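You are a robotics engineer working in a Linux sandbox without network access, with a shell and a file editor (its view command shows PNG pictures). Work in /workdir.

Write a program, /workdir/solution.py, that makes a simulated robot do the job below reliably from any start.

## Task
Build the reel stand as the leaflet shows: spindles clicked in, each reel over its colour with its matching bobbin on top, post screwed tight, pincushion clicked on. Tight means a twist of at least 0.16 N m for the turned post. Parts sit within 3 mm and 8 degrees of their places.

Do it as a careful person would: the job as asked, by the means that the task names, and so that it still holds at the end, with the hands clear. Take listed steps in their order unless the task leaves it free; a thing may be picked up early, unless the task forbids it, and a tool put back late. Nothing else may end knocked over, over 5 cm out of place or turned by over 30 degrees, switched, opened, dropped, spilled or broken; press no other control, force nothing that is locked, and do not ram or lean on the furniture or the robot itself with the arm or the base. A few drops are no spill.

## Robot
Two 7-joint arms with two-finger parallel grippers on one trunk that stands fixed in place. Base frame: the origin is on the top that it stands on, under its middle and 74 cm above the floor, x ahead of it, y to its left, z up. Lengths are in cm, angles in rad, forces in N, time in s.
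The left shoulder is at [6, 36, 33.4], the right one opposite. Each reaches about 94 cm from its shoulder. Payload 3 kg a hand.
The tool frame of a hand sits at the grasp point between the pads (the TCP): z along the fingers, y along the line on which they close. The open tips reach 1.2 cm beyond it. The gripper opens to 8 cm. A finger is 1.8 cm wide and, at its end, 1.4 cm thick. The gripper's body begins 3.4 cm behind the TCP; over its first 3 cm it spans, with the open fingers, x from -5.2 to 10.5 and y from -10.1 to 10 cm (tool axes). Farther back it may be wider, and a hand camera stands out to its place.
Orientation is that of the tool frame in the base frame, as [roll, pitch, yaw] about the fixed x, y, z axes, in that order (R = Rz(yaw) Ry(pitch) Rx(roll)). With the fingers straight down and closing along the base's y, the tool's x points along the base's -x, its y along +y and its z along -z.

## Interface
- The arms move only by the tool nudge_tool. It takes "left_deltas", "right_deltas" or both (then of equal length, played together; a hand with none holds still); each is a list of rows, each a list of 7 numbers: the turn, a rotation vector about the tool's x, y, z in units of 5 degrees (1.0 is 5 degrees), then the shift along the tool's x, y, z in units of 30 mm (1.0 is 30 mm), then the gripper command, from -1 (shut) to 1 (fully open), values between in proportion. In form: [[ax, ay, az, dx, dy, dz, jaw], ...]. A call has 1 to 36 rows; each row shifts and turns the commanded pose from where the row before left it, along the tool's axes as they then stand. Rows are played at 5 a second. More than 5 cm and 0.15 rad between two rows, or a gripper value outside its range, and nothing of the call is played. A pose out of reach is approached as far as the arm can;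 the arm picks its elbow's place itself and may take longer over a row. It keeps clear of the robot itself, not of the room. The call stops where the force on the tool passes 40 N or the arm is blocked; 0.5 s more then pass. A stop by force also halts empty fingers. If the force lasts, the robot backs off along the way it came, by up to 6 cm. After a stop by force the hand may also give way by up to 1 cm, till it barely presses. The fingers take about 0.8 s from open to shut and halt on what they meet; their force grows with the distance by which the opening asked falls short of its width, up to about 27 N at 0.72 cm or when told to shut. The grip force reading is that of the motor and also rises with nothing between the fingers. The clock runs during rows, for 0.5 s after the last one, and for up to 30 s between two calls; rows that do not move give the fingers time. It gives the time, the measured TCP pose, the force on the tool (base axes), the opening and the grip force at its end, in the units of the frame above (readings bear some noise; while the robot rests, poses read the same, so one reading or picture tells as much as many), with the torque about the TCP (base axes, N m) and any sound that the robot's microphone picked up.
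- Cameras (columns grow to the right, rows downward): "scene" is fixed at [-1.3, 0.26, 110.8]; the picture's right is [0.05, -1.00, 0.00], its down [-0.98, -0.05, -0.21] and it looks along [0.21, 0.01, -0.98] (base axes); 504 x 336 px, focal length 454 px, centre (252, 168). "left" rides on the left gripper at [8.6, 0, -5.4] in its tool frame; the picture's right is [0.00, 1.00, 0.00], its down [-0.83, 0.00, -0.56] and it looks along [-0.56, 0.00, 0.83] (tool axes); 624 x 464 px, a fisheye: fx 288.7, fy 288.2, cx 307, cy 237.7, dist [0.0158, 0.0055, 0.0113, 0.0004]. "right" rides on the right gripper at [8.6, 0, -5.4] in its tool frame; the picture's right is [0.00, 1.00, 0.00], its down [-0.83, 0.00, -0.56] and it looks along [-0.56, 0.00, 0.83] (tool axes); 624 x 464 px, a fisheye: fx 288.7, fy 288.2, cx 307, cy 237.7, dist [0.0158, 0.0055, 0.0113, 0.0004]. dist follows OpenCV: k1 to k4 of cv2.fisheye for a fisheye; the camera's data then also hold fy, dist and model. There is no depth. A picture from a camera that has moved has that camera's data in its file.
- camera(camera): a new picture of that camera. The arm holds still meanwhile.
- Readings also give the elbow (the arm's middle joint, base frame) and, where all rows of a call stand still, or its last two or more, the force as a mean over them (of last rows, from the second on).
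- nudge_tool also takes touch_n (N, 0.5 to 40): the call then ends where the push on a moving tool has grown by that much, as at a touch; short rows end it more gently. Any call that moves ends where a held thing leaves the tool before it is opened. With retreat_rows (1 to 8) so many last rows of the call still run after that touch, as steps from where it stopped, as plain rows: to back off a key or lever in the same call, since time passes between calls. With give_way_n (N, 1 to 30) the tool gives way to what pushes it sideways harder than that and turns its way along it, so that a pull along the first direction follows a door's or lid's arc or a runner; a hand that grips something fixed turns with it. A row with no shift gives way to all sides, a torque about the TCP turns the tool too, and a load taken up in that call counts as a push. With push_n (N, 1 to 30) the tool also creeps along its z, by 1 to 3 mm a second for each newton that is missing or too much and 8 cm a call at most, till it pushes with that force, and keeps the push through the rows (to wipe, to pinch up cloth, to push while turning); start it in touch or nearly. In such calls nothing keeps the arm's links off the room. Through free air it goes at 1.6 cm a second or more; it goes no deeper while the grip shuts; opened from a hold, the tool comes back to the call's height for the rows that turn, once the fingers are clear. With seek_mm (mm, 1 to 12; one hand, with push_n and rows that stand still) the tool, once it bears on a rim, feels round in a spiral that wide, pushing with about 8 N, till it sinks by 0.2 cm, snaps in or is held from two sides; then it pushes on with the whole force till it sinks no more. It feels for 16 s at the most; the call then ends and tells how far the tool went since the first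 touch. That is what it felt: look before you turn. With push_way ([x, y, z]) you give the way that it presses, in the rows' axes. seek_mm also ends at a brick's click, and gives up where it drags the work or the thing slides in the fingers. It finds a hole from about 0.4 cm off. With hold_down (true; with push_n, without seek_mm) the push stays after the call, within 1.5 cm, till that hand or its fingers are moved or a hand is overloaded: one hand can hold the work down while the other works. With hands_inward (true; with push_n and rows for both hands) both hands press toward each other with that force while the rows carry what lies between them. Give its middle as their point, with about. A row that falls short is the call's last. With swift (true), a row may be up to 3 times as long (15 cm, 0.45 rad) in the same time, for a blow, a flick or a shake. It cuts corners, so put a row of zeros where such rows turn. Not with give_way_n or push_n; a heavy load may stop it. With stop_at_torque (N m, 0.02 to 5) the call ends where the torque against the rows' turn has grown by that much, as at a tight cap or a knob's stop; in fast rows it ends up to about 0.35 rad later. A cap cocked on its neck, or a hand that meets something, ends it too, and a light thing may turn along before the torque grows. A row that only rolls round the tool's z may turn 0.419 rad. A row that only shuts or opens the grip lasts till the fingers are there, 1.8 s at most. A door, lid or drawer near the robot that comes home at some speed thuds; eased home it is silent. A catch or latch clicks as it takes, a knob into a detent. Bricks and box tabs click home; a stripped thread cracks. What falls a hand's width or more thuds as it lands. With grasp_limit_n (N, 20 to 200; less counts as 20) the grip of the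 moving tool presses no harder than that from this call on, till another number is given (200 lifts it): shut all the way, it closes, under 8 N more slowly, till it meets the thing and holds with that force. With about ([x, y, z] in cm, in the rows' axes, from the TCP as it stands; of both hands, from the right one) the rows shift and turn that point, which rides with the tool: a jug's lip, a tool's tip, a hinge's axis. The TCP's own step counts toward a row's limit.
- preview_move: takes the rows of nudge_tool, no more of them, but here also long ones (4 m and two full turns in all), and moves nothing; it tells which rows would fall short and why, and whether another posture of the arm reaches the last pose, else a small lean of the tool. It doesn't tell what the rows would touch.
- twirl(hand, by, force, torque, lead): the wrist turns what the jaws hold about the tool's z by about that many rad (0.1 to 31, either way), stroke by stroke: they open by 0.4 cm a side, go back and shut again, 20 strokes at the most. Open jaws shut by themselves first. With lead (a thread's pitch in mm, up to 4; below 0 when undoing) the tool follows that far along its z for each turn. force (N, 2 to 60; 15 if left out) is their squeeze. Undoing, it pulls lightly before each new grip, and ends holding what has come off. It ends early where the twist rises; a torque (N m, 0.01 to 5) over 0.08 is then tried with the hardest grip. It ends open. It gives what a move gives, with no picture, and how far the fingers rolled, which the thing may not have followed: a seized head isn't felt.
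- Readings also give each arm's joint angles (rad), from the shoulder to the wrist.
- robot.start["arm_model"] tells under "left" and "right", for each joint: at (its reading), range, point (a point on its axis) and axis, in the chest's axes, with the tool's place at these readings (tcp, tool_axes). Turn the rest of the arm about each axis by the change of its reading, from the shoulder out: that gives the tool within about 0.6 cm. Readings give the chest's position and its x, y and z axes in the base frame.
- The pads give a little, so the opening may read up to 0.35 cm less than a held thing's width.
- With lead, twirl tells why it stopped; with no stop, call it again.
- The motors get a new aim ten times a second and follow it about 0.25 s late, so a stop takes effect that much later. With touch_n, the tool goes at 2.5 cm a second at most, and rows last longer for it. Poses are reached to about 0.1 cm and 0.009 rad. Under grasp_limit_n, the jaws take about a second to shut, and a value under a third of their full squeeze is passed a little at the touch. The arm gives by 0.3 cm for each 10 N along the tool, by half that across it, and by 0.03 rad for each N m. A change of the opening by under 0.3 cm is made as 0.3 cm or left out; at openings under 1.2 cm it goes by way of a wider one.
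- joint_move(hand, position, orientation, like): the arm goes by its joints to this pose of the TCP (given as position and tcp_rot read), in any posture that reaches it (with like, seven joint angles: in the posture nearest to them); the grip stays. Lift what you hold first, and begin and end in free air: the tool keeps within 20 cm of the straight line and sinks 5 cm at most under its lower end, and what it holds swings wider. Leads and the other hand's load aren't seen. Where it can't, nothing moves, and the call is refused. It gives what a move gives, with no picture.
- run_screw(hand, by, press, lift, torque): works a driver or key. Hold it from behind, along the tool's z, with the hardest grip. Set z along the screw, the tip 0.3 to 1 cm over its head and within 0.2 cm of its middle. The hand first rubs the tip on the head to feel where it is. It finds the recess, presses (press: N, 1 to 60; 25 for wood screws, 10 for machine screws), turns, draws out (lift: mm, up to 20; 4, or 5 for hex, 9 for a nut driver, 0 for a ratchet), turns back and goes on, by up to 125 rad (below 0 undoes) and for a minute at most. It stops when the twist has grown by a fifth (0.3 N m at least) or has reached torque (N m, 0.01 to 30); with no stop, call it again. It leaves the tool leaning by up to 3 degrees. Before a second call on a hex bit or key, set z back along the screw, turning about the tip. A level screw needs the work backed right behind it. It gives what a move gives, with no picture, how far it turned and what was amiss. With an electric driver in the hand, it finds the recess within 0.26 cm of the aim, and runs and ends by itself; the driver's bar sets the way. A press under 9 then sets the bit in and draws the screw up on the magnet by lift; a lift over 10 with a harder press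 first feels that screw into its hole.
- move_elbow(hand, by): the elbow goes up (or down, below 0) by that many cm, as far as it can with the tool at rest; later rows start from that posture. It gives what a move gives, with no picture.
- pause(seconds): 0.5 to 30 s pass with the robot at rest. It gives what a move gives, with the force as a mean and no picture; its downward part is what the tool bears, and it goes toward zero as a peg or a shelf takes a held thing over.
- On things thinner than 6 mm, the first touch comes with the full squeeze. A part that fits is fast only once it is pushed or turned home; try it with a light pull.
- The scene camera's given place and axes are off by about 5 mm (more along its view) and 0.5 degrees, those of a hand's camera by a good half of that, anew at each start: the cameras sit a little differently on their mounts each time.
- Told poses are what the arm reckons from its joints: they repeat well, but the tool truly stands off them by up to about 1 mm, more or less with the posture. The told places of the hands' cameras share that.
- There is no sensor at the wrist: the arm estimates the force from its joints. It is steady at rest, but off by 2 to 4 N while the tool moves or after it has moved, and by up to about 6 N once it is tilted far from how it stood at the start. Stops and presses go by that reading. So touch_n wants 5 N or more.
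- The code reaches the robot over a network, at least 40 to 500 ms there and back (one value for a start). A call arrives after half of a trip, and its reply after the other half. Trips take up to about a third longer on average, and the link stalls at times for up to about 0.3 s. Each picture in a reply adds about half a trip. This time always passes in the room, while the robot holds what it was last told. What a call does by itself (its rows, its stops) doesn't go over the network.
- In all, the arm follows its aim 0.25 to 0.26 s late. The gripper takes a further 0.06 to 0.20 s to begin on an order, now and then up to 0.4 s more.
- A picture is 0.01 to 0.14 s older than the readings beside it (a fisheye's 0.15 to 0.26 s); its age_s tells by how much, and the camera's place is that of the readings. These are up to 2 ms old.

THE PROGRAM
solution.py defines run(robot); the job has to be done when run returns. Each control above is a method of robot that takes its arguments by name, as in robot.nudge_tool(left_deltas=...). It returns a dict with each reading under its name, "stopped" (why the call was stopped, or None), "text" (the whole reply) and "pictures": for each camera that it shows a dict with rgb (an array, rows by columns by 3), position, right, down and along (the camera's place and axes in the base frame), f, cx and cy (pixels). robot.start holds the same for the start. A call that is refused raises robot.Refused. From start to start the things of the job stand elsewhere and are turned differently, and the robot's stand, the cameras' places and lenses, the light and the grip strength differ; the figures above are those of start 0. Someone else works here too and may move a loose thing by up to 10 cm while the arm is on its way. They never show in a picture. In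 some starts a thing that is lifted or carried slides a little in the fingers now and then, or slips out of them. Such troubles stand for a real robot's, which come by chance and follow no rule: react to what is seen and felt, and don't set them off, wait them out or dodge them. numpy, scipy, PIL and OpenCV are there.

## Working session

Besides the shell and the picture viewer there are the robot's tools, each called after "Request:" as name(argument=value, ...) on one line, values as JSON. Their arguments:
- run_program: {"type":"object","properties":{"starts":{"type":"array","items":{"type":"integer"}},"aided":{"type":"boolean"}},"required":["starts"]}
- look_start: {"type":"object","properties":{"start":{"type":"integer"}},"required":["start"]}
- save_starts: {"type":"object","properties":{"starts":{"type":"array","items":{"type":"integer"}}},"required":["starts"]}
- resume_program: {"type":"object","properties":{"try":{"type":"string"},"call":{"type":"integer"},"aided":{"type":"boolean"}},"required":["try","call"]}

Start 0 reads:
t: 0.0
left_position: [55.35, 8.29, 25.9]
left_tcp_rot: [-3.142, 0.0, -3.142]
left_contact_force: [0.0, 0.0, 0.0]
left_wrist_torque: [0.0, 0.0, 0.0]
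left_gripper_width: 7.99
left_grip_force: 0.0
left_joint angles: [0.532, 0.134, -0.021, 2.096, 0.003, 0.911, 0.51]
left_elbow: [16.8, 29.9, 63.6]
right_position: [51.29, -42.93, 35.31]
right_tcp_rot: [-3.141, 0.0, -3.141]
right_contact_force: [0.0, 0.0, 0.0]
right_wrist_torque: [0.0, 0.0, 0.0]
right_gripper_width: 7.99
right_grip_force: 0.0
right_joint angles: [-0.178, -0.284, 0.024, 2.327, 0.007, 1.101, -0.159]
right_elbow: [5.11, -35.61, 66.01]
chest position: [0.01, -0.0, 33.39]
chest axes: [[1.0, 0.0, 0.0], [0.0, 1.0, 0.0], [0.0, 0.0, 1.0]]
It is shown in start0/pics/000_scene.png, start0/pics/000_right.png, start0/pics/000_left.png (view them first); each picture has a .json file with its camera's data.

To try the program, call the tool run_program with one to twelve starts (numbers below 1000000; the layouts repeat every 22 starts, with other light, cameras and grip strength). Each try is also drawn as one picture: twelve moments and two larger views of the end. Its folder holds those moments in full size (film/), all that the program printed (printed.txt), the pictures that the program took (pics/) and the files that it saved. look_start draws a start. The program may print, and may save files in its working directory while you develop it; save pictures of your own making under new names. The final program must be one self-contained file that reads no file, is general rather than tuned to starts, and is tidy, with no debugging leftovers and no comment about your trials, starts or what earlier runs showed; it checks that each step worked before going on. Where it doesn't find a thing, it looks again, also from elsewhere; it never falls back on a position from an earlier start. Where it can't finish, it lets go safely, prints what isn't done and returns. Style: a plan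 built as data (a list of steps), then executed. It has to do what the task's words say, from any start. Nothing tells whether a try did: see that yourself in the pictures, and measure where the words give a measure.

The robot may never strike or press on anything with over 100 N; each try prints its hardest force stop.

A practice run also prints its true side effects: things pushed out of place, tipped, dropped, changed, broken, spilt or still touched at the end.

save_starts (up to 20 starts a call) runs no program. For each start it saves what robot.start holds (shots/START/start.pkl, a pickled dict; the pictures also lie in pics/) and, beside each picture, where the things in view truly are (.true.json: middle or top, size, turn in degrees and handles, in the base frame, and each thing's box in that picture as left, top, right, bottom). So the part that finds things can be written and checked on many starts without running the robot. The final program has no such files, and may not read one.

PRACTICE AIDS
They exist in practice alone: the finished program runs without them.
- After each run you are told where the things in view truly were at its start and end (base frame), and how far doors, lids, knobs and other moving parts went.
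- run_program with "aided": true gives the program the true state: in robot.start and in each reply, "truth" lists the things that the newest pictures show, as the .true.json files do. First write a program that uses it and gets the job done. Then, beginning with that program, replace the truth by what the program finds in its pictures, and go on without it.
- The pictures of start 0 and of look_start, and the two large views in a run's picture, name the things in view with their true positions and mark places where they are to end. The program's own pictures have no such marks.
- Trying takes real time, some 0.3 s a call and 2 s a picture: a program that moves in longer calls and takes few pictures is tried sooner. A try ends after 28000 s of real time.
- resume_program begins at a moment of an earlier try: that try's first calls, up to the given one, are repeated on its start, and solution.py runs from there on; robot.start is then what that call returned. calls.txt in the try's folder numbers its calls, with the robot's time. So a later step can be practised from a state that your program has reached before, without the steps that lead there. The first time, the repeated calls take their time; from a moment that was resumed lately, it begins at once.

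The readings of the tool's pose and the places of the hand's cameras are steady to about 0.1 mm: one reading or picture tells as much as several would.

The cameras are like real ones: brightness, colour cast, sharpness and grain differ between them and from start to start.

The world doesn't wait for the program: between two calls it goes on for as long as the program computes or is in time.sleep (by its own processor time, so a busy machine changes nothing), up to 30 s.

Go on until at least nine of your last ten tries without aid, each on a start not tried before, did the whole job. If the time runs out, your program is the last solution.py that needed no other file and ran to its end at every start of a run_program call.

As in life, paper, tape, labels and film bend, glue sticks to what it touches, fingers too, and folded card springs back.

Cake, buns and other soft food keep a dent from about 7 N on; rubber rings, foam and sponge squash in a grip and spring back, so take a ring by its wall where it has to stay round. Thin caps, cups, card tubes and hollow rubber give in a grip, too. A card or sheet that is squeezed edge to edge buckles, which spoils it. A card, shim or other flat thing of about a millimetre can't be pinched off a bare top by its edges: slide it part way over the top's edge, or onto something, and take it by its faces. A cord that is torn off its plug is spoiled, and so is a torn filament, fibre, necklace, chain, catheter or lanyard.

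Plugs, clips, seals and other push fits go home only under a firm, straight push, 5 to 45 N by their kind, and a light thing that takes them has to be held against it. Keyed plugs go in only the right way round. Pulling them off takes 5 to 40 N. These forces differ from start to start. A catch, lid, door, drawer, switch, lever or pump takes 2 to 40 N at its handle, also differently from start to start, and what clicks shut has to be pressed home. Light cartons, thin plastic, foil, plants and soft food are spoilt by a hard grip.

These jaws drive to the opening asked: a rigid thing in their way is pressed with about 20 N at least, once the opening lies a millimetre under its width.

```bash
cd /workdir; ls -laR . | head -50; cat start0/pics/*.json; nproc; python3 -c "import cv2, scipy, numpy; print(cv2.__version__, scipy.__version__, numpy.__version__)"
```

```text
.:
total 16
drwxr-xr-x  4 agent agent 4096 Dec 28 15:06 .
drwxr-xr-x 22 root  root  4096 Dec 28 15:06 ..
drwxr-xr-x  2 agent agent 4096 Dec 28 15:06 pics
drwxr-xr-x  3 agent agent 4096 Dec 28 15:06 start0

./pics:
total 8
drwxr-xr-x 2 agent agent 4096 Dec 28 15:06 .
drwxr-xr-x 4 agent agent 4096 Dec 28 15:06 ..

./start0:
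total 12
drwxr-xr-x 3 agent agent 4096 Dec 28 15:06 .
drwxr-xr-x 4 agent agent 4096 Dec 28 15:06 ..
drwxr-xr-x 2 agent agent 4096 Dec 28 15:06 pics

./start0/pics:
total 1104
drwxr-xr-x 2 agent agent   4096 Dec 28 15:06 .
drwxr-xr-x 3 agent agent   4096 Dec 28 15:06 ..
-rw-r--r-- 1 agent agent    262 Jan  1  1970 000_left.json
-rw-r--r-- 1 agent agent 440482 Jan  1  1970 000_left.png
-rw-r--r-- 1 agent agent    268 Jan  1  1970 000_right.json
-rw-r--r-- 1 agent agent 400992 Jan  1  1970 000_right.png
-rw-r--r-- 1 agent agent    193 Jan  1  1970 000_scene.json
-rw-r--r-- 1 agent agent 264139 Jan  1  1970 000_scene.png
{"position": [46.72, 8.27, 31.27], "right": [0.0, 1.0, 0.0017], "down": [0.8268, -0.001, 0.5625], "along": [0.5625, 0.0014, -0.8268], "f": 288.7, "cx": 307.0, "cy": 237.7, "fy": 288.2, "dist": [0.0158, 0.0055, 0.0113, 0.0004], "model": "fisheye", "age_s": 0.224}{"position": [42.72, -42.89, 40.83], "right": [0.0002, 1.0, 0.0014], "down": [0.8263, -0.0009, 0.5631], "along": [0.5631, 0.0011, -0.8263], "f": 288.7, "cx": 307.0, "cy": 237.7, "fy": 288.2, "dist": [0.0158, 0.0055, 0.0113, 0.0004], "model": "fisheye", "age_s": 0.229}{"position": [-1.3, 0.26, 110.8], "right": [0.0535, -0.9986, 0.0], "down": [-0.9761, -0.0523, -0.2108], "along": [0.2105, 0.0113, -0.9775], "f": 454.4, "cx": 252.0, "cy": 168.0, "age_s": 0.043}2
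4.12.0 1.16.1 2.3.5
```

View /workdir/start0/pics/000_scene.png

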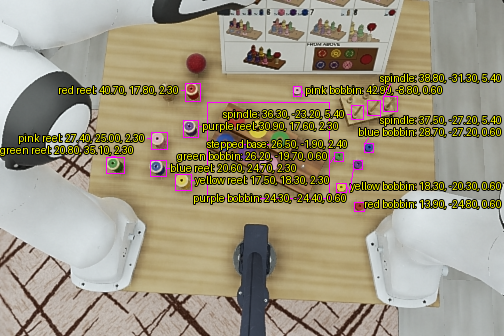

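View /workdir/start0/pics/000_right.png

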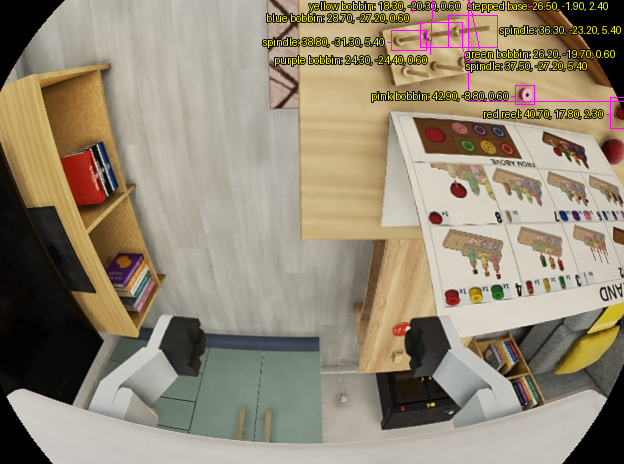

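View /workdir/start0/pics/000_left.png

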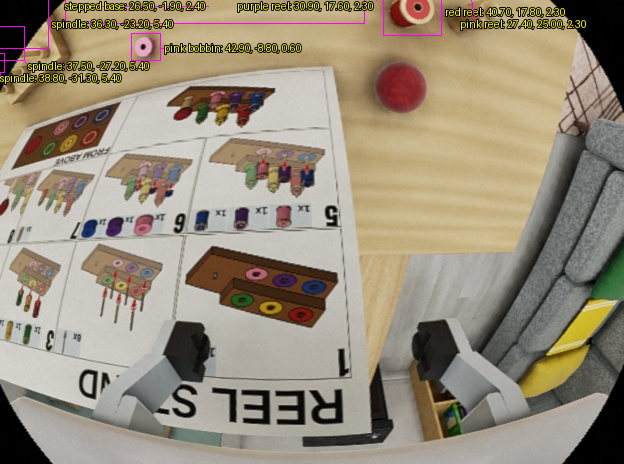

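Request:
save_starts(starts=[0,1,2,3,4,5,6,7,8,9,10,11,12,13,14,15,16,17,18,19])

```text
shots/0: start.pkl, pics/000_scene.true.json, pics/000_right.true.json, pics/000_left.true.json
shots/1: start.pkl, pics/000_scene.true.json, pics/000_right.true.json, pics/000_left.true.json
shots/2: start.pkl, pics/000_scene.true.json, pics/000_right.true.json, pics/000_left.true.json
shots/3: start.pkl, pics/000_scene.true.json, pics/000_right.true.json, pics/000_left.true.json
shots/4: start.pkl, pics/000_scene.true.json, pics/000_right.true.json, pics/000_left.true.json
shots/5: start.pkl, pics/000_scene.true.json, pics/000_right.true.json, pics/000_left.true.json
shots/6: start.pkl, pics/000_scene.true.json, pics/000_right.true.json, pics/000_left.true.json
shots/7: start.pkl, pics/000_scene.true.json, pics/000_right.true.json, pics/000_left.true.json
shots/8: start.pkl, pics/000_scene.true.json, pics/000_right.true.json, pics/000_left.true.json
shots/9: start.pkl, pics/000_scene.true.json, pics/000_right.true.json, pics/000_left.true.json
shots/10: start.pkl, pics/000_scene.true.json, pics/000_right.true.json, pics/000_left.true.json
shots/11: start.pkl, pics/000_scene.true.json, pics/000_right.true.json, pics/000_left.true.json
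shots/12: start.pkl, pics/000_scene.true.json, pics/000_right.true.json, pics/000_left.true.json
shots/13: start.pkl, pics/000_scene.true.json, pics/000_right.true.json, pics/000_left.true.json
shots/14: start.pkl, pics/000_scene.true.json, pics/000_right.true.json, pics/000_left.true.json
shots/15: start.pkl, pics/000_scene.true.json, pics/000_right.true.json, pics/000_left.true.json
shots/16: start.pkl, pics/000_scene.true.json, pics/000_right.true.json, pics/000_left.true.json
shots/17: start.pkl, pics/000_scene.true.json, pics/000_right.true.json, pics/000_left.true.json
shots/18: start.pkl, pics/000_scene.true.json, pics/000_right.true.json, pics/000_left.true.json
shots/19: start.pkl, pics/000_scene.true.json, pics/000_right.true.json, pics/000_left.true.json
```

Request:
save_starts(starts=[20,21])

```text
shots/20: start.pkl, pics/000_scene.true.json, pics/000_right.true.json, pics/000_left.true.json
shots/21: start.pkl, pics/000_scene.true.json, pics/000_right.true.json, pics/000_left.true.json
```

```bash
cd /workdir; ls shots/0 shots/0/pics; cat shots/0/pics/000_scene.true.json; echo; python3 -c "
import pickle
d=pickle.load(open('shots/0/start.pkl','rb'))
for k,v in d.items():
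    if k=='pictures':
        for c,p in v.items(): print(c,{kk:(vv if kk!='rgb' else vv.shape) for kk,vv in p.items()})
    else: print(k,':',v)
"
```

```text
shots/0:
pics
start.pkl

shots/0/pics:
000_left.json
000_left.png
000_left.true.json
000_right.json
000_right.png
000_right.true.json
000_scene.json
000_scene.png
000_scene.true.json
{"time_s": 0.0, "things": [{"name": "stepped base", "centre": [26.5, -1.9, 2.4], "size": [27.5, 12.0, 4.8], "yaw": -114.0, "tilt": 0, "foot_top_z": [0.0, 4.8], "box": [207, 102, 329, 198]}, {"name": "red reel", "centre": [40.7, 17.8, 2.3], "size": [3.1, 3.1, 4.5], "yaw": -166.0, "tilt": 0, "foot_top_z": [0.0, 4.5], "box": [185, 83, 200, 101]}, {"name": "red bobbin", "centre": [13.9, -24.8, 0.6], "size": [2.1, 2.1, 1.2], "yaw": -168.0, "tilt": 0, "foot_top_z": [0.0, 1.2], "box": [354, 202, 364, 211]}, {"name": "yellow reel", "centre": [17.5, 18.3, 2.3], "size": [3.1, 3.1, 4.5], "yaw": 157.0, "tilt": 0, "foot_top_z": [0.0, 4.5], "box": [175, 174, 191, 190]}, {"name": "yellow bobbin", "centre": [18.3, -20.3, 0.6], "size": [2.1, 2.1, 1.2], "yaw": -160.0, "tilt": 0, "foot_top_z": [0.0, 1.2], "box": [336, 183, 346, 192]}, {"name": "green reel", "centre": [20.8, 35.1, 2.3], "size": [3.1, 3.1, 4.5], "yaw": 166.0, "tilt": 0, "foot_top_z": [0.0, 4.5], "box": [106, 157, 124, 173]}, {"name": "green bobbin", "centre": [26.2, -19.7, 0.6], "size": [2.1, 2.1, 1.2], "yaw": 176.0, "tilt": 0, "foot_top_z": [0.0, 1.2], "box": [334, 152, 343, 161]}, {"name": "blue reel", "centre": [20.6, 24.7, 2.3], "size": [3.1, 3.1, 4.5], "yaw": -166.0, "tilt": 0, "foot_top_z": [0.0, 4.5], "box": [150, 160, 166, 176]}, {"name": "blue bobbin", "centre": [28.7, -27.2, 0.6], "size": [2.1, 2.1, 1.2], "yaw": 178.0, "tilt": 0, "foot_top_z": [0.0, 1.2], "box": [364, 143, 373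, 152]}, {"name": "purple reel", "centre": [30.9, 17.6, 2.3], "size": [3.1, 3.1, 4.5], "yaw": 175.0, "tilt": 0, "foot_top_z": [0.0, 4.5], "box": [183, 120, 198, 137]}, {"name": "purple bobbin", "centre": [24.3, -24.4, 0.6], "size": [2.1, 2.1, 1.2], "yaw": 160.0, "tilt": 0, "foot_top_z": [0.0, 1.2], "box": [353, 160, 362, 169]}, {"name": "pink reel", "centre": [27.4, 25.0, 2.3], "size": [3.1, 3.1, 4.5], "yaw": 155.0, "tilt": 0, "foot_top_z": [0.0, 4.5], "box": [151, 132, 167, 149]}, {"name": "pink bobbin", "centre": [42.9, -8.8, 0.6], "size": [2.1, 2.1, 1.2], "yaw": 161.0, "tilt": 0, "foot_top_z": [0.0, 1.2], "box": [293, 86, 301, 96]}, {"name": "spindle", "centre": [36.3, -23.2, 5.4], "size": [1.4, 1.4, 9.6], "yaw": -163.0, "tilt": 0, "foot_top_z": [0.6, 10.2], "box": [351, 105, 363, 119]}, {"name": "spindle", "centre": [37.5, -27.2, 5.4], "size": [1.4, 1.4, 9.6], "yaw": -163.0, "tilt": 0, "foot_top_z": [0.6, 10.2], "box": [367, 100, 380, 115]}, {"name": "spindle", "centre": [38.8, -31.3, 5.4], "size": [1.4, 1.4, 9.6], "yaw": -163.0, "tilt": 0, "foot_top_z": [0.6, 10.2], "box": [383, 96, 397, 111]}]}
stopped : None
text : t: 0.0
left_position: [55.35, 8.29, 25.9]
left_tcp_rot: [-3.142, 0.0, -3.142]
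left_contact_force: [0.0, 0.0, 0.0]
left_wrist_torque: [0.0, 0.0, 0.0]
left_gripper_width: 7.99
left_grip_force: 0.0
left_joint angles: [0.532, 0.134, -0.021, 2.096, 0.003, 0.911, 0.51]
left_elbow: [16.8, 29.9, 63.6]
right_position: [51.29, -42.93, 35.31]
right_tcp_rot: [-3.141, 0.0, -3.141]
right_contact_force: [0.0, 0.0, 0.0]
right_wrist_torque: [0.0, 0.0, 0.0]
right_gripper_width: 7.99
right_grip_force: 0.0
right_joint angles: [-0.178, -0.284, 0.024, 2.327, 0.007, 1.101, -0.159]
right_elbow: [5.11, -35.61, 66.01]
chest position: [0.01, -0.0, 33.39]
chest axes: [[1.0, 0.0, 0.0], [0.0, 1.0, 0.0], [0.0, 0.0, 1.0]]
t : 0.0
left_position : [55.35, 8.29, 25.9]
left_tcp_rot : [-3.142, 0.0, -3.142]
left_contact_force : [0.0, 0.0, 0.0]
left_wrist_torque : [0.0, 0.0, 0.0]
left_gripper_width : 7.99
left_grip_force : 0.0
left_joint angles : [0.532, 0.134, -0.021, 2.096, 0.003, 0.911, 0.51]
left_elbow : [16.8, 29.9, 63.6]
right_position : [51.29, -42.93, 35.31]
right_tcp_rot : [-3.141, 0.0, -3.141]
right_contact_force : [0.0, 0.0, 0.0]
right_wrist_torque : [0.0, 0.0, 0.0]
right_gripper_width : 7.99
right_grip_force : 0.0
right_joint angles : [-0.178, -0.284, 0.024, 2.327, 0.007, 1.101, -0.159]
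right_elbow : [5.11, -35.61, 66.01]
chest position : [0.01, -0.0, 33.39]
chest axes : [[1.0, 0.0, 0.0], [0.0, 1.0, 0.0], [0.0, 0.0, 1.0]]
scene {'position': array([ -1.3 ,   0.26, 110.8 ]), 'right': array([ 0.0535, -0.9986,  0.    ]), 'down': array([-0.9761, -0.0523, -0.2108]), 'along': array([ 0.2105,  0.0113, -0.9775]), 'f': 454.4, 'cx': 252.0, 'cy': 168.0, 'age_s': 0.043, 'rgb': (336, 504, 3)}
right {'position': array([ 42.72, -42.89,  40.83]), 'right': array([2.0e-04, 1.0e+00, 1.4e-03]), 'down': array([ 0.8263, -0.0009,  0.5631]), 'along': array([ 0.5631,  0.0011, -0.8263]), 'f': 288.7, 'cx': 307.0, 'cy': 237.7, 'fy': 288.2, 'dist': array([0.0158, 0.0055, 0.0113, 0.0004]), 'model': 'fisheye', 'age_s': 0.229, 'rgb': (464, 624, 3)}
left {'position': array([46.72,  8.27, 31.27]), 'right': array([0.    , 1.    , 0.0017]), 'down': array([ 0.8268, -0.001 ,  0.5625]), 'along': array([ 0.5625,  0.0014, -0.8268]), 'f': 288.7, 'cx': 307.0, 'cy': 237.7, 'fy': 288.2, 'dist': array([0.0158, 0.0055, 0.0113, 0.0004]), 'model': 'fisheye', 'age_s': 0.224, 'rgb': (464, 624, 3)}
arm_model : {'left': {'at': [0.53198, 0.13422, -0.02094, 2.09614, 0.00332, 0.91159, 0.50981], 'range': [[-2.86234, 2.86234], [-1.72788, 1.72788], [-2.86234, 2.86234], [0.10472, 3.03687], [-2.86234, 2.86234], [-0.57596, 3.12414], [-3.64774, 2.07694]], 'point': [[6.0, 36.0, 0.0], [6.0, 36.0, 0.0], [9.64, 33.85, 31.32], [16.78, 29.86, 30.22], [47.67, 12.58, 13.2], [47.67, 12.58, 13.2], [55.35, 8.29, 2.5]], 'axis': [[0.0, 0.0, -1.0], [0.5073, 0.8618, 0.0], [-0.1153, 0.0679, -0.991], [0.4893, 0.8721, 0.0028], [-0.69, 0.3852, 0.6128], [0.4875, 0.8731, 0.0002], [0.0003, -0.0003, 1.0]], 'slides': [False, False, False, False, False, False, False], 'tcp': [55.35, 8.29, -7.5], 'tool_axes': [[-1.0, -0.0006, 0.0003], [-0.0006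, 1.0, 0.0003], [-0.0003, 0.0003, -1.0]]}, 'right': {'at': [-0.17785, -0.28484, 0.02461, 2.32565, 0.0075, 1.1006, -0.15813], 'range': [[-2.86234, 2.86234], [-1.72788, 1.72788], [-2.86234, 2.86234], [0.10472, 3.03687], [-2.86234, 2.86234], [-0.57596, 3.12414], [-3.64774, 2.07694]], 'point': [[6.0, -36.0, 0.0], [6.0, -36.0, 0.0], [-2.74, -34.43, 30.33], [5.09, -35.63, 32.65], [42.59, -41.54, 22.61], [42.59, -41.54, 22.61], [51.29, -42.92, 11.91]], 'axis': [[0.0, 0.0, 1.0], [0.177, 0.9842, 0.0], [-0.2766, 0.0497, 0.9597], [0.1537, 0.9881, -0.0069], [0.8804, -0.1401, -0.453], [0.1571, 0.9876, -0.0001], [0.0001, -0.0002, -1.0]], 'slides': [False, False, False, False, False, False, False], 'tcp': [51.29, -42.92, 1.91], 'tool_axes': [[-1.0, -0.0004, -0.0001], [-0.0004, 1.0, -0.0002], [0.0001, -0.0002, -1.0]]}}
```

```bash
cd /workdir; mkdir -p tmp; python3 -c "
import pickle,numpy as np,cv2
ims=[]
for s in range(22):
    d=pickle.load(open(f'shots/{s}/start.pkl','rb'))
    im=d['pictures']['scene']['rgb'][:,:,::-1].copy()
    cv2.putText(im,str(s),(5,330),0,1,(0,0,255),2)
    ims.append(im)
ims+= [ims[0]*0]*2
for k in range(2):
    g=np.vstack([np.hstack(ims[k*12+r*3:k*12+r*3+3]) for r in range(4)])
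    cv2.imwrite(f'tmp/sc{k}.png',g)
"
```

```text
(no output)
```

View /workdir/tmp/sc0.png

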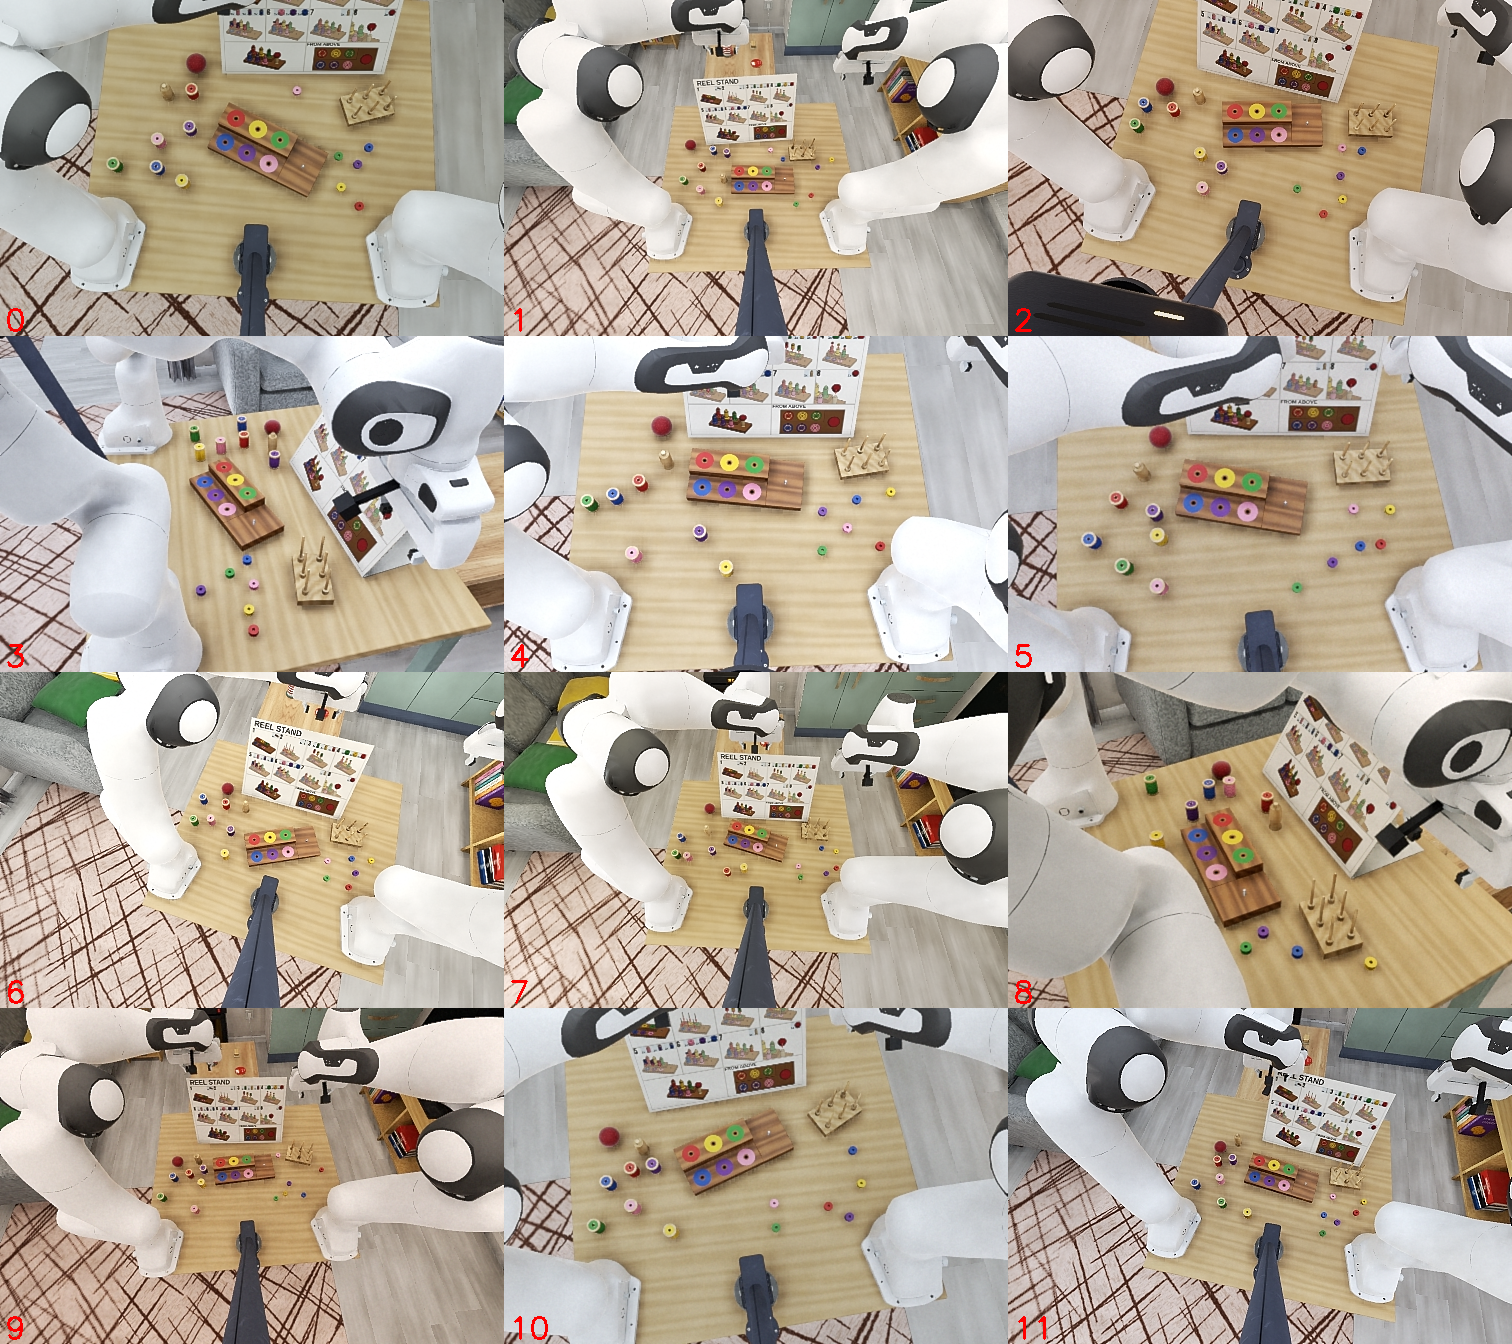

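View /workdir/tmp/sc1.png

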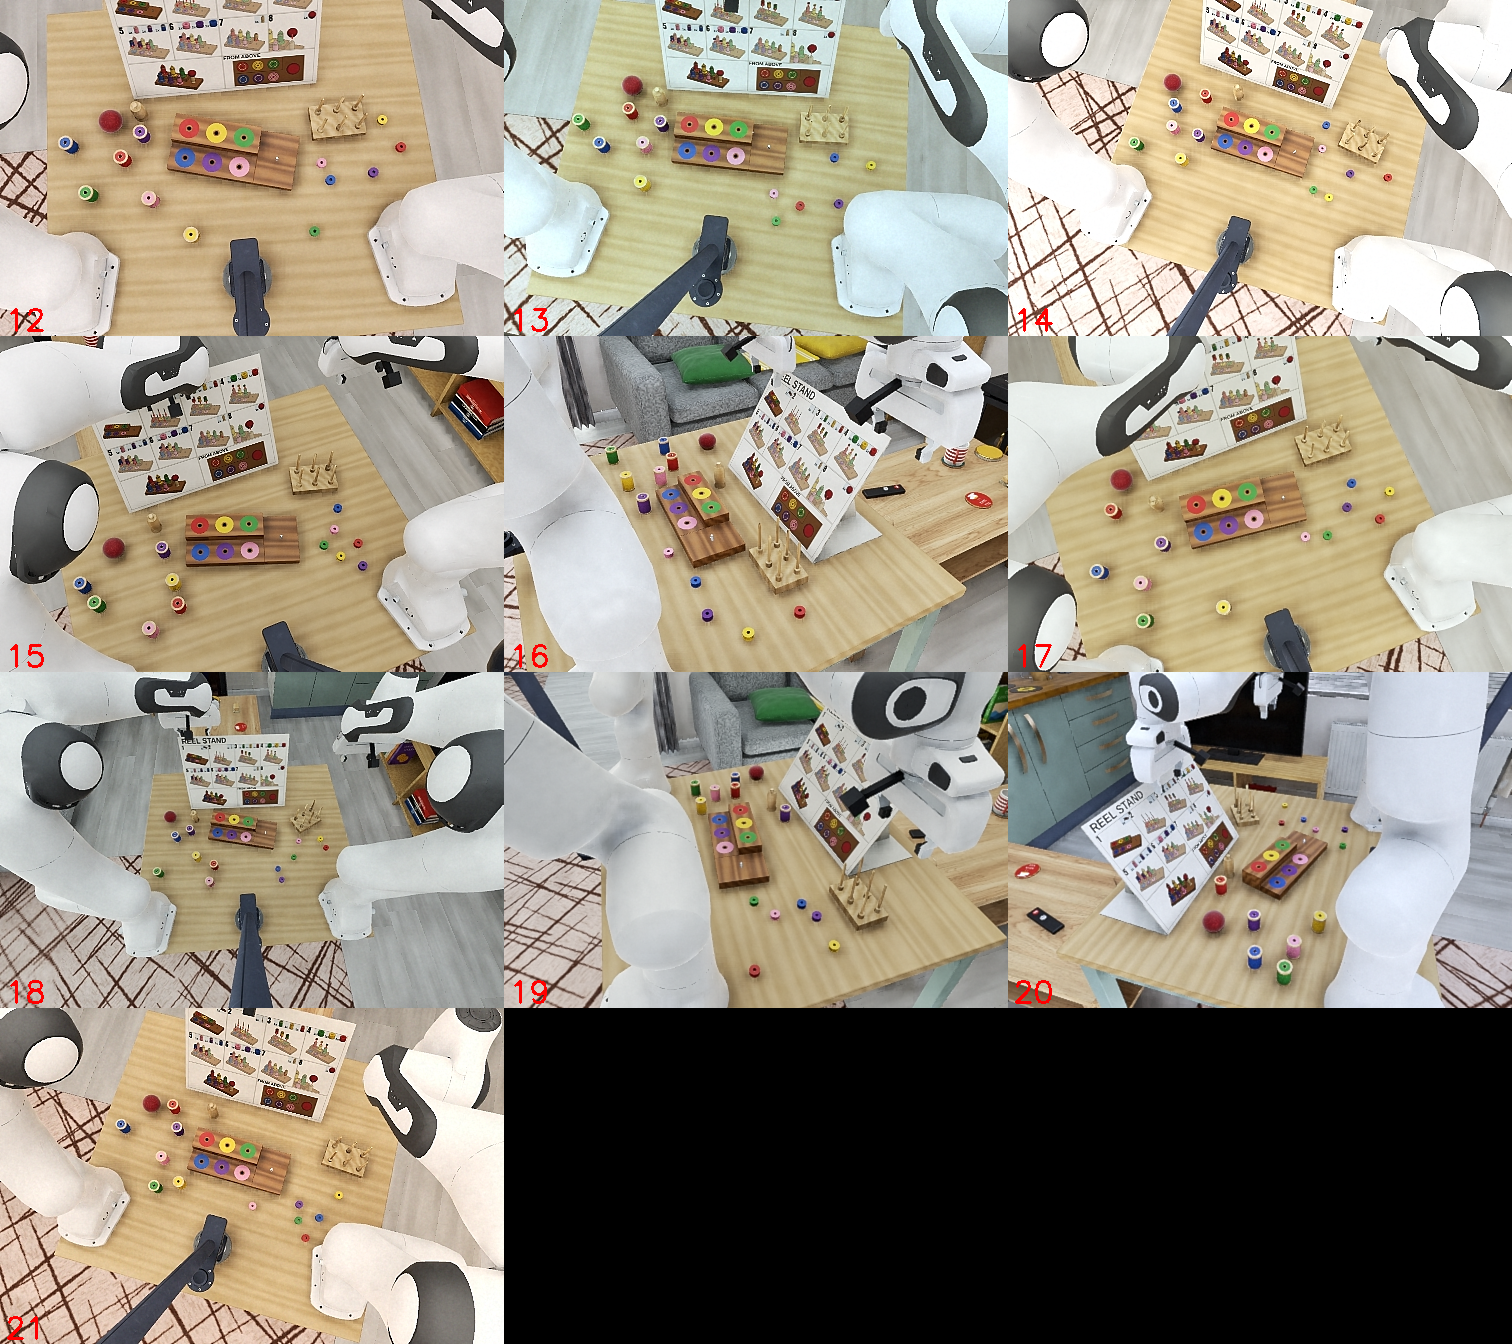

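```bash
cd /workdir; python3 -c "
import pickle,json,numpy as np,collections
R=collections.defaultdict(list)
for s in range(22):
    d=pickle.load(open(f'shots/{s}/start.pkl','rb'))
    T={}
    for c in ['scene','left','right']:
        for t in json.load(open(f'shots/{s}/pics/000_{c}.true.json'))['things']:
            T[(t['name'],tuple(t['centre']))]=t
    for t in T.values(): R[t['name']].append(t['centre']+t['size']+[t['yaw']])
    am=d['arm_model']
    b=[t for t in T.values() if t['name']=='stepped base'][0]
    print(s,len(T),d['left_position'],d['right_position'],am['left']['point'][0],am['right']['point'][0],d['chest position'],b['centre'],b['yaw'],d['pictures']['left']['f'],d['pictures']['left']['rgb'].shape,d['pictures']['left'].get('model'), np.round(d['pictures']['left']['position']-d['left_position'],1),np.round(d['pictures']['left']['along'],2))
for k,v in R.items():
    v=np.array(v); print(k,len(v),v.min(0),v.max(0))
"
```

```text
0 16 [55.35, 8.29, 25.9] [51.29, -42.93, 35.31] [6.0, 36.0, 0.0] [6.0, -36.0, 0.0] [0.01, -0.0, 33.39] [26.5, -1.9, 2.4] -114.0 288.7 (464, 624, 3) fisheye [-8.6 -0.   5.4] [ 0.56  0.   -0.83]
1 16 [64.13, 11.3, 32.87] [55.87, -40.62, 26.81] [6.0, 36.0, 0.0] [6.0, -36.0, 0.0] [0.01, 0.0, 33.4] [22.0, -3.3, 2.4] -92.0 288.7 (464, 624, 3) fisheye [-8.6 -0.   5.4] [ 0.56 -0.   -0.83]
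2 16 [55.62, 6.18, 33.81] [51.75, -41.58, 27.62] [6.0, 36.0, 0.0] [6.0, -36.0, 0.0] [0.01, 0.0, 33.4] [30.7, -0.6, 2.4] -77.0 288.7 (464, 624, 3) fisheye [-8.6  0.   5.4] [ 0.56  0.   -0.83]
3 16 [66.19, 4.79, 30.7] [43.68, -40.61, 31.77] [6.0, 36.0, 0.0] [6.0, -36.0, 0.0] [-0.0, -0.0, 33.39] [26.2, -0.4, 2.4] -70.0 288.7 (464, 624, 3) fisheye [-8.6  0.   5.4] [ 0.56 -0.   -0.83]
4 16 [48.48, 1.7, 25.92] [42.89, -46.38, 33.36] [6.0, 36.0, 0.0] [6.0, -36.0, 0.0] [-0.01, 0.0, 33.4] [33.9, 0.1, 2.4] -97.0 288.7 (464, 624, 3) fisheye [-8.6  0.   5.4] [ 0.56  0.   -0.83]
5 16 [48.49, -1.13, 26.92] [40.62, -33.59, 32.22] [6.0, 36.0, 0.0] [6.0, -36.0, 0.0] [-0.01, 0.0, 33.4] [32.4, 0.6, 2.4] -106.0 288.7 (464, 624, 3) fisheye [-8.6  0.1  5.4] [ 0.56 -0.   -0.83]
6 16 [60.3, -0.51, 30.44] [49.71, -48.73, 34.3] [6.0, 36.0, 0.0] [6.0, -36.0, 0.0] [0.01, -0.0, 33.39] [22.2, -0.6, 2.4] -64.0 288.7 (464, 624, 3) fisheye [-8.7  0.   5.4] [ 0.56 -0.   -0.83]
7 16 [60.1, 2.35, 28.23] [46.92, -35.39, 27.92] [6.0, 36.0, 0.0] [6.0, -36.0, 0.0] [0.01, 0.02, 33.38] [30.2, 1.0, 2.4] -106.0 288.7 (464, 624, 3) fisheye [-8.6 -0.   5.4] [ 0.56 -0.   -0.83]
8 16 [67.04, 15.71, 25.6] [42.44, -35.93, 29.7] [6.0, 36.0, 0.0] [6.0, -36.0, 0.0] [0.01, -0.01, 33.42] [26.9, -0.6, 2.4] -94.0 288.7 (464, 624, 3) fisheye [-8.6  0.   5.4] [ 0.56 -0.   -0.83]
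9 16 [66.14, 15.04, 30.13] [48.11, -28.52, 30.57] [6.0, 36.0, 0.0] [6.0, -36.0, 0.0] [-0.02, 0.01, 33.4] [33.4, -0.2, 2.4] -87.0 288.7 (464, 624, 3) fisheye [-8.6  0.   5.4] [ 0.56 -0.   -0.83]
10 16 [55.3, 8.62, 34.28] [49.78, -33.28, 25.12] [6.0, 36.0, 0.0] [6.0, -36.0, 0.0] [-0.0, 0.01, 33.4] [34.5, -0.2, 2.4] -73.0 288.7 (464, 624, 3) fisheye [-8.6  0.   5.4] [ 0.56  0.   -0.83]
11 16 [55.2, 9.24, 26.08] [47.87, -44.98, 33.86] [6.0, 36.0, 0.0] [6.0, -36.0, 0.0] [-0.0, -0.02, 33.39] [27.9, -0.3, 2.4] -97.0 288.7 (464, 624, 3) fisheye [-8.6 -0.   5.4] [ 0.56 -0.   -0.83]
12 16 [65.2, 9.26, 27.05] [44.09, -31.82, 34.14] [6.0, 36.0, 0.0] [6.0, -36.0, 0.0] [-0.0, -0.0, 33.39] [26.8, 0.3, 2.4] -105.0 288.7 (464, 624, 3) fisheye [-8.6 -0.   5.4] [ 0.56 -0.   -0.83]
13 16 [52.2, 0.38, 27.46] [38.05, -35.82, 35.41] [6.0, 36.0, 0.0] [6.0, -36.0, 0.0] [0.01, 0.01, 33.39] [26.8, 0.2, 2.4] -90.0 288.7 (464, 624, 3) fisheye [-8.6 -0.   5.4] [ 0.56 -0.   -0.83]
14 16 [65.78, 20.91, 25.27] [47.39, -29.07, 29.18] [6.0, 36.0, 0.0] [6.0, -36.0, 0.0] [-0.0, 0.0, 33.39] [29.8, 0.8, 2.4] -92.0 288.7 (464, 624, 3) fisheye [-8.6 -0.   5.4] [ 0.56  0.   -0.83]
15 16 [58.39, 4.71, 26.57] [45.14, -35.05, 32.59] [6.0, 36.0, 0.0] [6.0, -36.0, 0.0] [-0.01, 0.01, 33.39] [30.8, -1.9, 2.4] -109.0 288.7 (464, 624, 3) fisheye [-8.6  0.   5.4] [ 0.56  0.   -0.83]
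16 16 [54.83, 11.15, 27.72] [52.53, -34.43, 34.26] [6.0, 36.0, 0.0] [6.0, -36.0, 0.0] [0.0, 0.01, 33.4] [30.6, -0.1, 2.4] -91.0 288.7 (464, 624, 3) fisheye [-8.6 -0.   5.4] [ 0.56 -0.   -0.83]
17 16 [55.73, 5.1, 28.54] [46.46, -39.1, 31.59] [6.0, 36.0, 0.0] [6.0, -36.0, 0.0] [0.01, -0.0, 33.39] [31.9, -1.8, 2.4] -96.0 288.7 (464, 624, 3) fisheye [-8.6  0.   5.4] [ 0.56  0.   -0.83]
18 16 [62.81, 15.14, 29.29] [49.59, -42.46, 26.08] [6.0, 36.0, 0.0] [6.0, -36.0, 0.0] [0.0, -0.0, 33.41] [35.9, 0.1, 2.4] -104.0 288.7 (464, 624, 3) fisheye [-8.7  0.   5.4] [ 0.56  0.   -0.83]
19 16 [60.81, 7.47, 28.83] [40.87, -37.17, 31.58] [6.0, 36.0, 0.0] [6.0, -36.0, 0.0] [0.0, -0.0, 33.38] [25.1, 0.5, 2.4] -97.0 288.7 (464, 624, 3) fisheye [-8.6  0.   5.4] [ 0.56  0.   -0.83]
20 16 [57.65, 7.47, 27.09] [44.09, -34.55, 34.16] [6.0, 36.0, 0.0] [6.0, -36.0, 0.0] [0.0, 0.01, 33.39] [28.7, -1.6, 2.4] -109.0 288.7 (464, 624, 3) fisheye [-8.6 -0.   5.4] [ 0.56  0.   -0.83]
21 16 [60.19, 3.36, 25.44] [43.13, -34.08, 25.83] [6.0, 36.0, 0.0] [6.0, -36.0, 0.0] [0.0, 0.01, 33.39] [24.6, -0.5, 2.4] -91.0 288.7 (464, 624, 3) fisheye [-8.7 -0.   5.3] [ 0.56 -0.   -0.83]
stepped base 22 [  22.    -3.3    2.4   27.5   12.     4.8 -114. ] [ 35.9   1.    2.4  27.5  12.    4.8 -64. ]
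red reel 22 [  14.9   12.2    2.3    3.1    3.1    4.5 -177. ] [ 43.7  27.5   2.3   3.1   3.1   4.5 179. ]
red bobbin 20 [   8.7  -36.9    0.6    2.1    2.1    1.2 -179. ] [ 37.6 -18.4   0.6   2.1   2.1   1.2 179. ]
yellow reel 22 [   9.8    5.1    2.3    3.1    3.1    4.5 -180. ] [ 27.3  21.4   2.3   3.1   3.1   4.5 174. ]
yellow bobbin 22 [  14.5  -36.     0.6    2.1    2.1    1.2 -179. ] [ 39.6 -17.8   0.6   2.1   2.1   1.2 166. ]
green reel 22 [  11.3   20.     2.3    3.1    3.1    4.5 -178. ] [ 29.   37.8   2.3   3.1   3.1   4.5 180. ]
green bobbin 19 [   8.1  -20.9    0.6    2.1    2.1    1.2 -169. ] [ 26.2  -7.1   0.6   2.1   2.1   1.2 180. ]
blue reel 22 [  18.6   19.2    2.3    3.1    3.1    4.5 -174. ] [ 37.   37.1   2.3   3.1   3.1   4.5 178. ]
blue bobbin 21 [  15.1  -29.8    0.6    2.1    2.1    1.2 -178. ] [ 40.4 -13.2   0.6   2.1   2.1   1.2 178. ]
purple reel 22 [  15.8    7.9    2.3    3.1    3.1    4.5 -180. ] [ 41.9  23.2   2.3   3.1   3.1   4.5 177. ]
purple bobbin 20 [  13.5  -29.9    0.6    2.1    2.1    1.2 -178. ] [ 35.5 -17.    0.6   2.1   2.1   1.2 176. ]
pink reel 22 [   9.1   13.7    2.3    3.1    3.1    4.5 -179. ] [ 38.2  30.6   2.3   3.1   3.1   4.5 174. ]
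pink bobbin 22 [  13.5  -25.     0.6    2.1    2.1    1.2 -176. ] [ 42.9  -7.2   0.6   2.1   2.1   1.2 178. ]
spindle 74 [  30.   -33.7    5.4    1.4    1.4    9.6 -180. ] [ 49.3 -17.4   5.4   1.4   1.4   9.6 179. ]
```

```bash
cd /workdir; python3 -c "
import pickle,numpy as np,cv2
ims=[]
for s in range(12):
    d=pickle.load(open(f'shots/{s}/start.pkl','rb'))
    im=d['pictures']['left']['rgb'][:,:,::-1].copy()
    im=cv2.resize(im,(504,376))[::-1,::-1].copy()
    cv2.putText(im,str(s),(5,330),0,1,(0,0,255),2)
    ims.append(im)
g=np.vstack([np.hstack(ims[r*3:r*3+3]) for r in range(4)])
cv2.imwrite(f'tmp/l.png',g)
"
```

```text
(no output)
```

View /workdir/tmp/l.png

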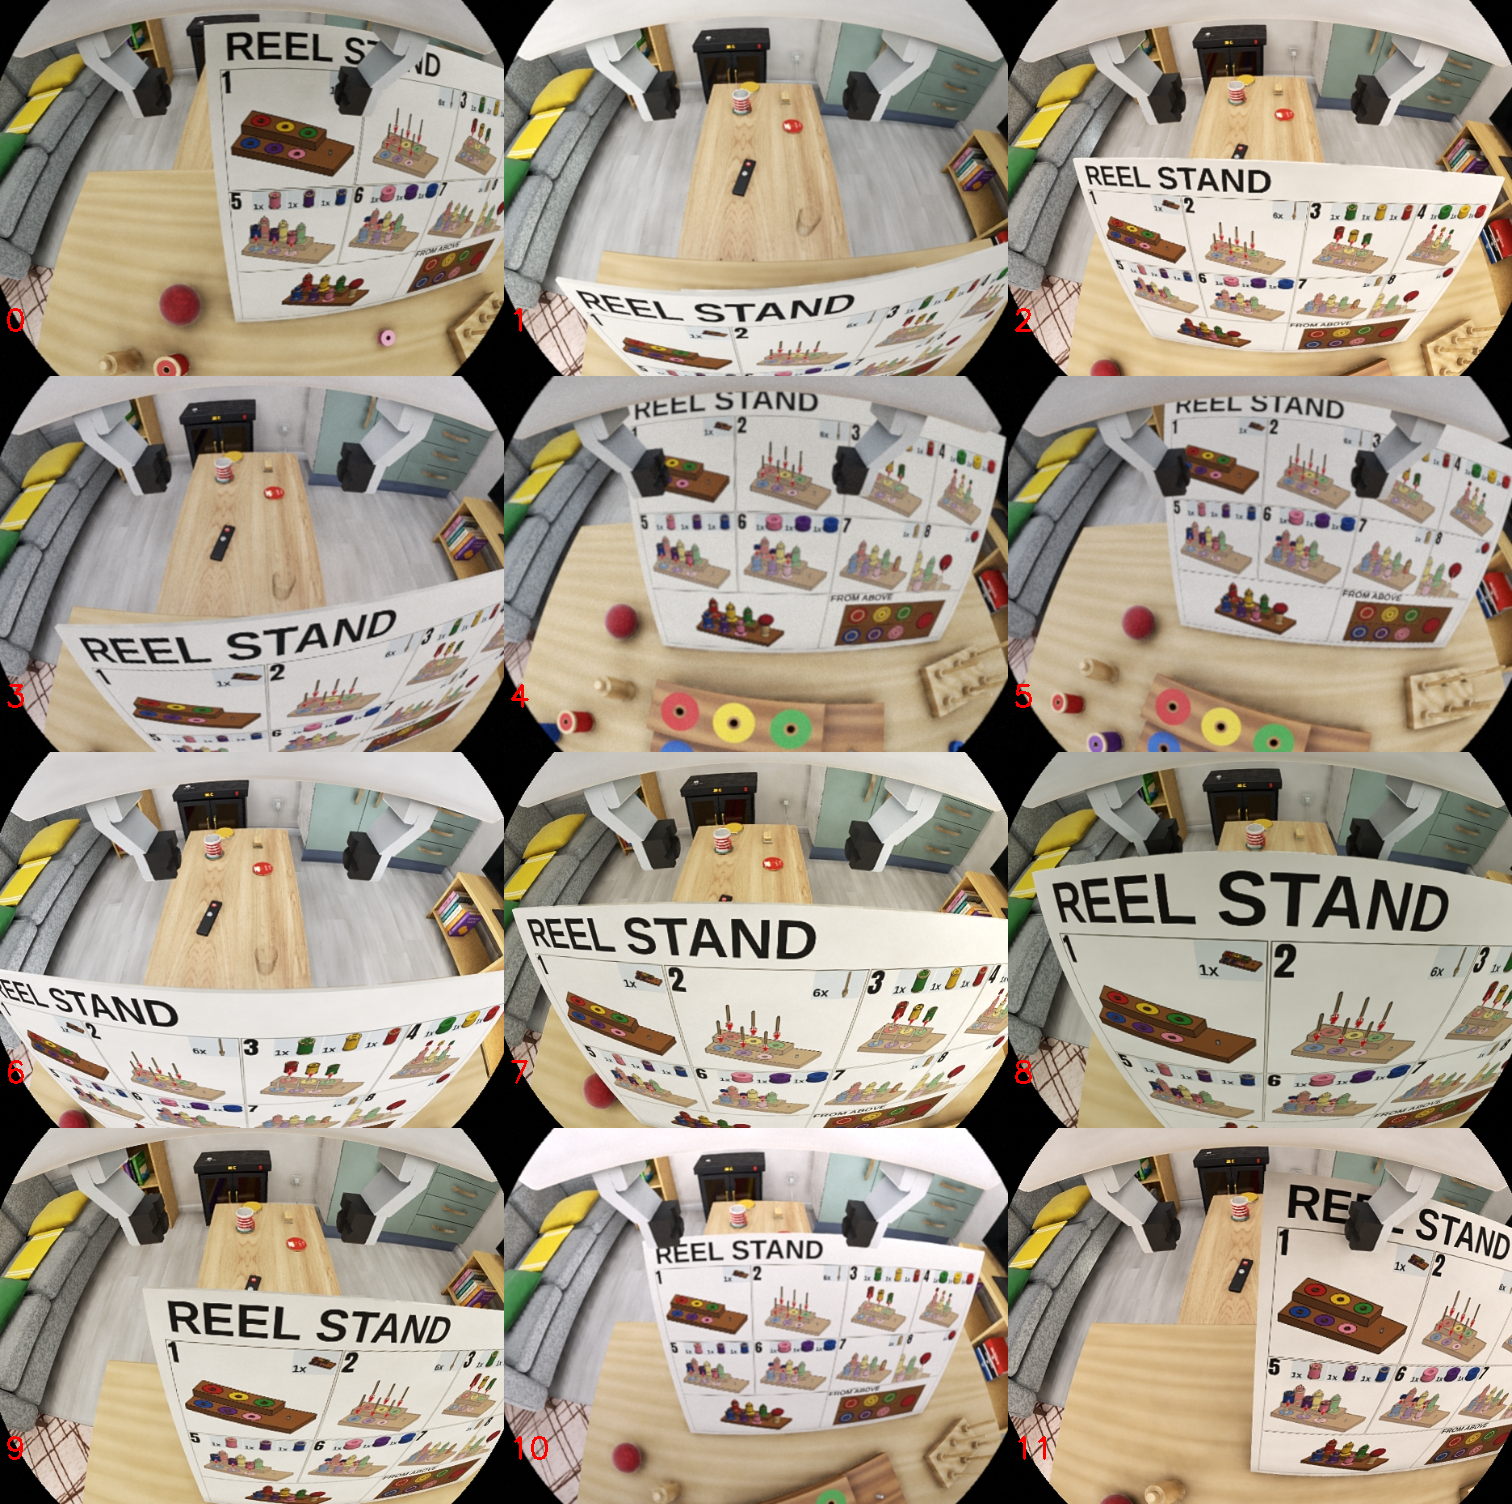

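```bash
cd /workdir; mkdir -p dev; cat > dev/lib0.py <<'EOF'
import numpy as np, pickle, time
from scipy.spatial.transform import Rotation as Rot

def down(yaw=0.0, tilt=0.0):
    """fingers down, camera looks along heading yaw; tilt>0 swings the fingers forward"""
    return (Rot.from_euler('z', yaw) * Rot.from_euler('y', -tilt)).as_matrix() @ np.diag([-1., 1., -1.])

class Arm:
    def __init__(s, robot, side):
        s.robot, s.side = robot, side
        s.take(robot.start); s.jaw = s.w/4-1
    def take(s, r):
        s.r = r
        s.p = np.array(r[s.side+'_position'], float)
        s.R = Rot.from_euler('xyz', r[s.side+'_tcp_rot']).as_matrix()
        s.w = r[s.side+'_gripper_width']; s.f = np.array(r[s.side+'_contact_force'])
        return r
    def rows(s, p, R, step=4.5, turn=0.14):
        rv = Rot.from_matrix(s.R.T @ R).as_rotvec(); d = np.asarray(p, float)-s.p
        n = int(max(1, np.ceil(np.linalg.norm(d)/step), np.ceil(np.linalg.norm(rv)/turn)))
        out = []; Rc = s.R
        for i in range(n):
            out.append([*map(float, rv/n/np.radians(5)), *map(float, Rc.T@d/n/3), float(np.clip(s.jaw,-1,1))])
            Rc = Rc @ Rot.from_rotvec(rv/n).as_matrix()
        return out
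    def play(s, rows, **kw):
        for i in range(0, len(rows), 36):
            r = s.take(s.robot.nudge_tool(**{s.side+'_deltas': rows[i:i+36]}, **kw))
            if r['stopped']: break
        return r
    def go(s, p, R=None, step=4.5, **kw):
        R = s.R if R is None else R
        r = s.play(s.rows(p, R, step), **kw)
        print(s.side, 'go', np.round(p,2), '->', s.p, 'rot err', np.round(Rot.from_matrix(s.R.T@R).as_rotvec(),4), 'f', s.f, 'w', s.w, r['stopped'], 't', r['t'], list(r.get('pictures',{})))
        return r
    def grip(s, w, **kw):
        s.jaw = w/4-1
        r = s.play([[0,0,0,0,0,0,float(s.jaw)]], **kw)
        print(s.side,'grip',w,'->',s.w,r[s.side+'_grip_force'],'f',s.f,r['stopped'],'t',r['t'])
        return r
    def look(s):
        return s.robot.camera(camera=s.side)
EOF
cat dev/lib0.py - > solution.py <<'EOF'
def run(robot):
    L, R = Arm(robot,'left'), Arm(robot,'right')
    r=L.go(L.p+[0,0,8]); print(r['text']); print(r.keys())
    L.go([38,-8,26], down(0,0.3)); r=L.look(); print(r.keys(), r['text'], r.get('truth'))
    L.go([36,0,17], down(0,0.3)); L.look()
    L.go([36,-18,17], down(0,0.3)); L.look()
    L.go([26,-2,16], down(-0.42,0)); L.look()
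    L.go([18,0,22], down(-0.42,-0.5)); L.look()
    L.go([22,22,28], down(0,-0.5)); r=L.look(); print(r.get('truth'))
    L.go([38,22,12], down(0,0)); r=L.look(); print(r.get('truth'))
    L.go([38,25,9], down(0,0)); r=L.look(); print(r.get('truth'))
    L.go([30,25,25], down(0,0))
    R.go([22,-22,28], down(0,-0.5)); r=R.look(); print(r.get('truth'))
    R.go([34,-27,14], down(0.3,0)); r=R.look(); print(r.get('truth'))
    R.go([28,-29,9], down(0.3,0.3)); r=R.look(); print(r.get('truth'))
    R.go([24.3,-24.4,5], down(0.3,0)); r=R.look()
    R.go([24.3,-24.4,12], down(0.3,0))
    R.go([22,-11,7], down(0.3,0)); r=R.look()
    R.go([30,-11,28], down(1.57,0.8)); r=R.look()
    L.go([30,15,25], down(0,0)); r=R.look()
    L.go([30,15,25], down(1.57,0)); r=R.look()
    L.grip(0); R.look(); L.look()
    robot.camera(camera='scene')
EOF
```

```text
(no output)
```

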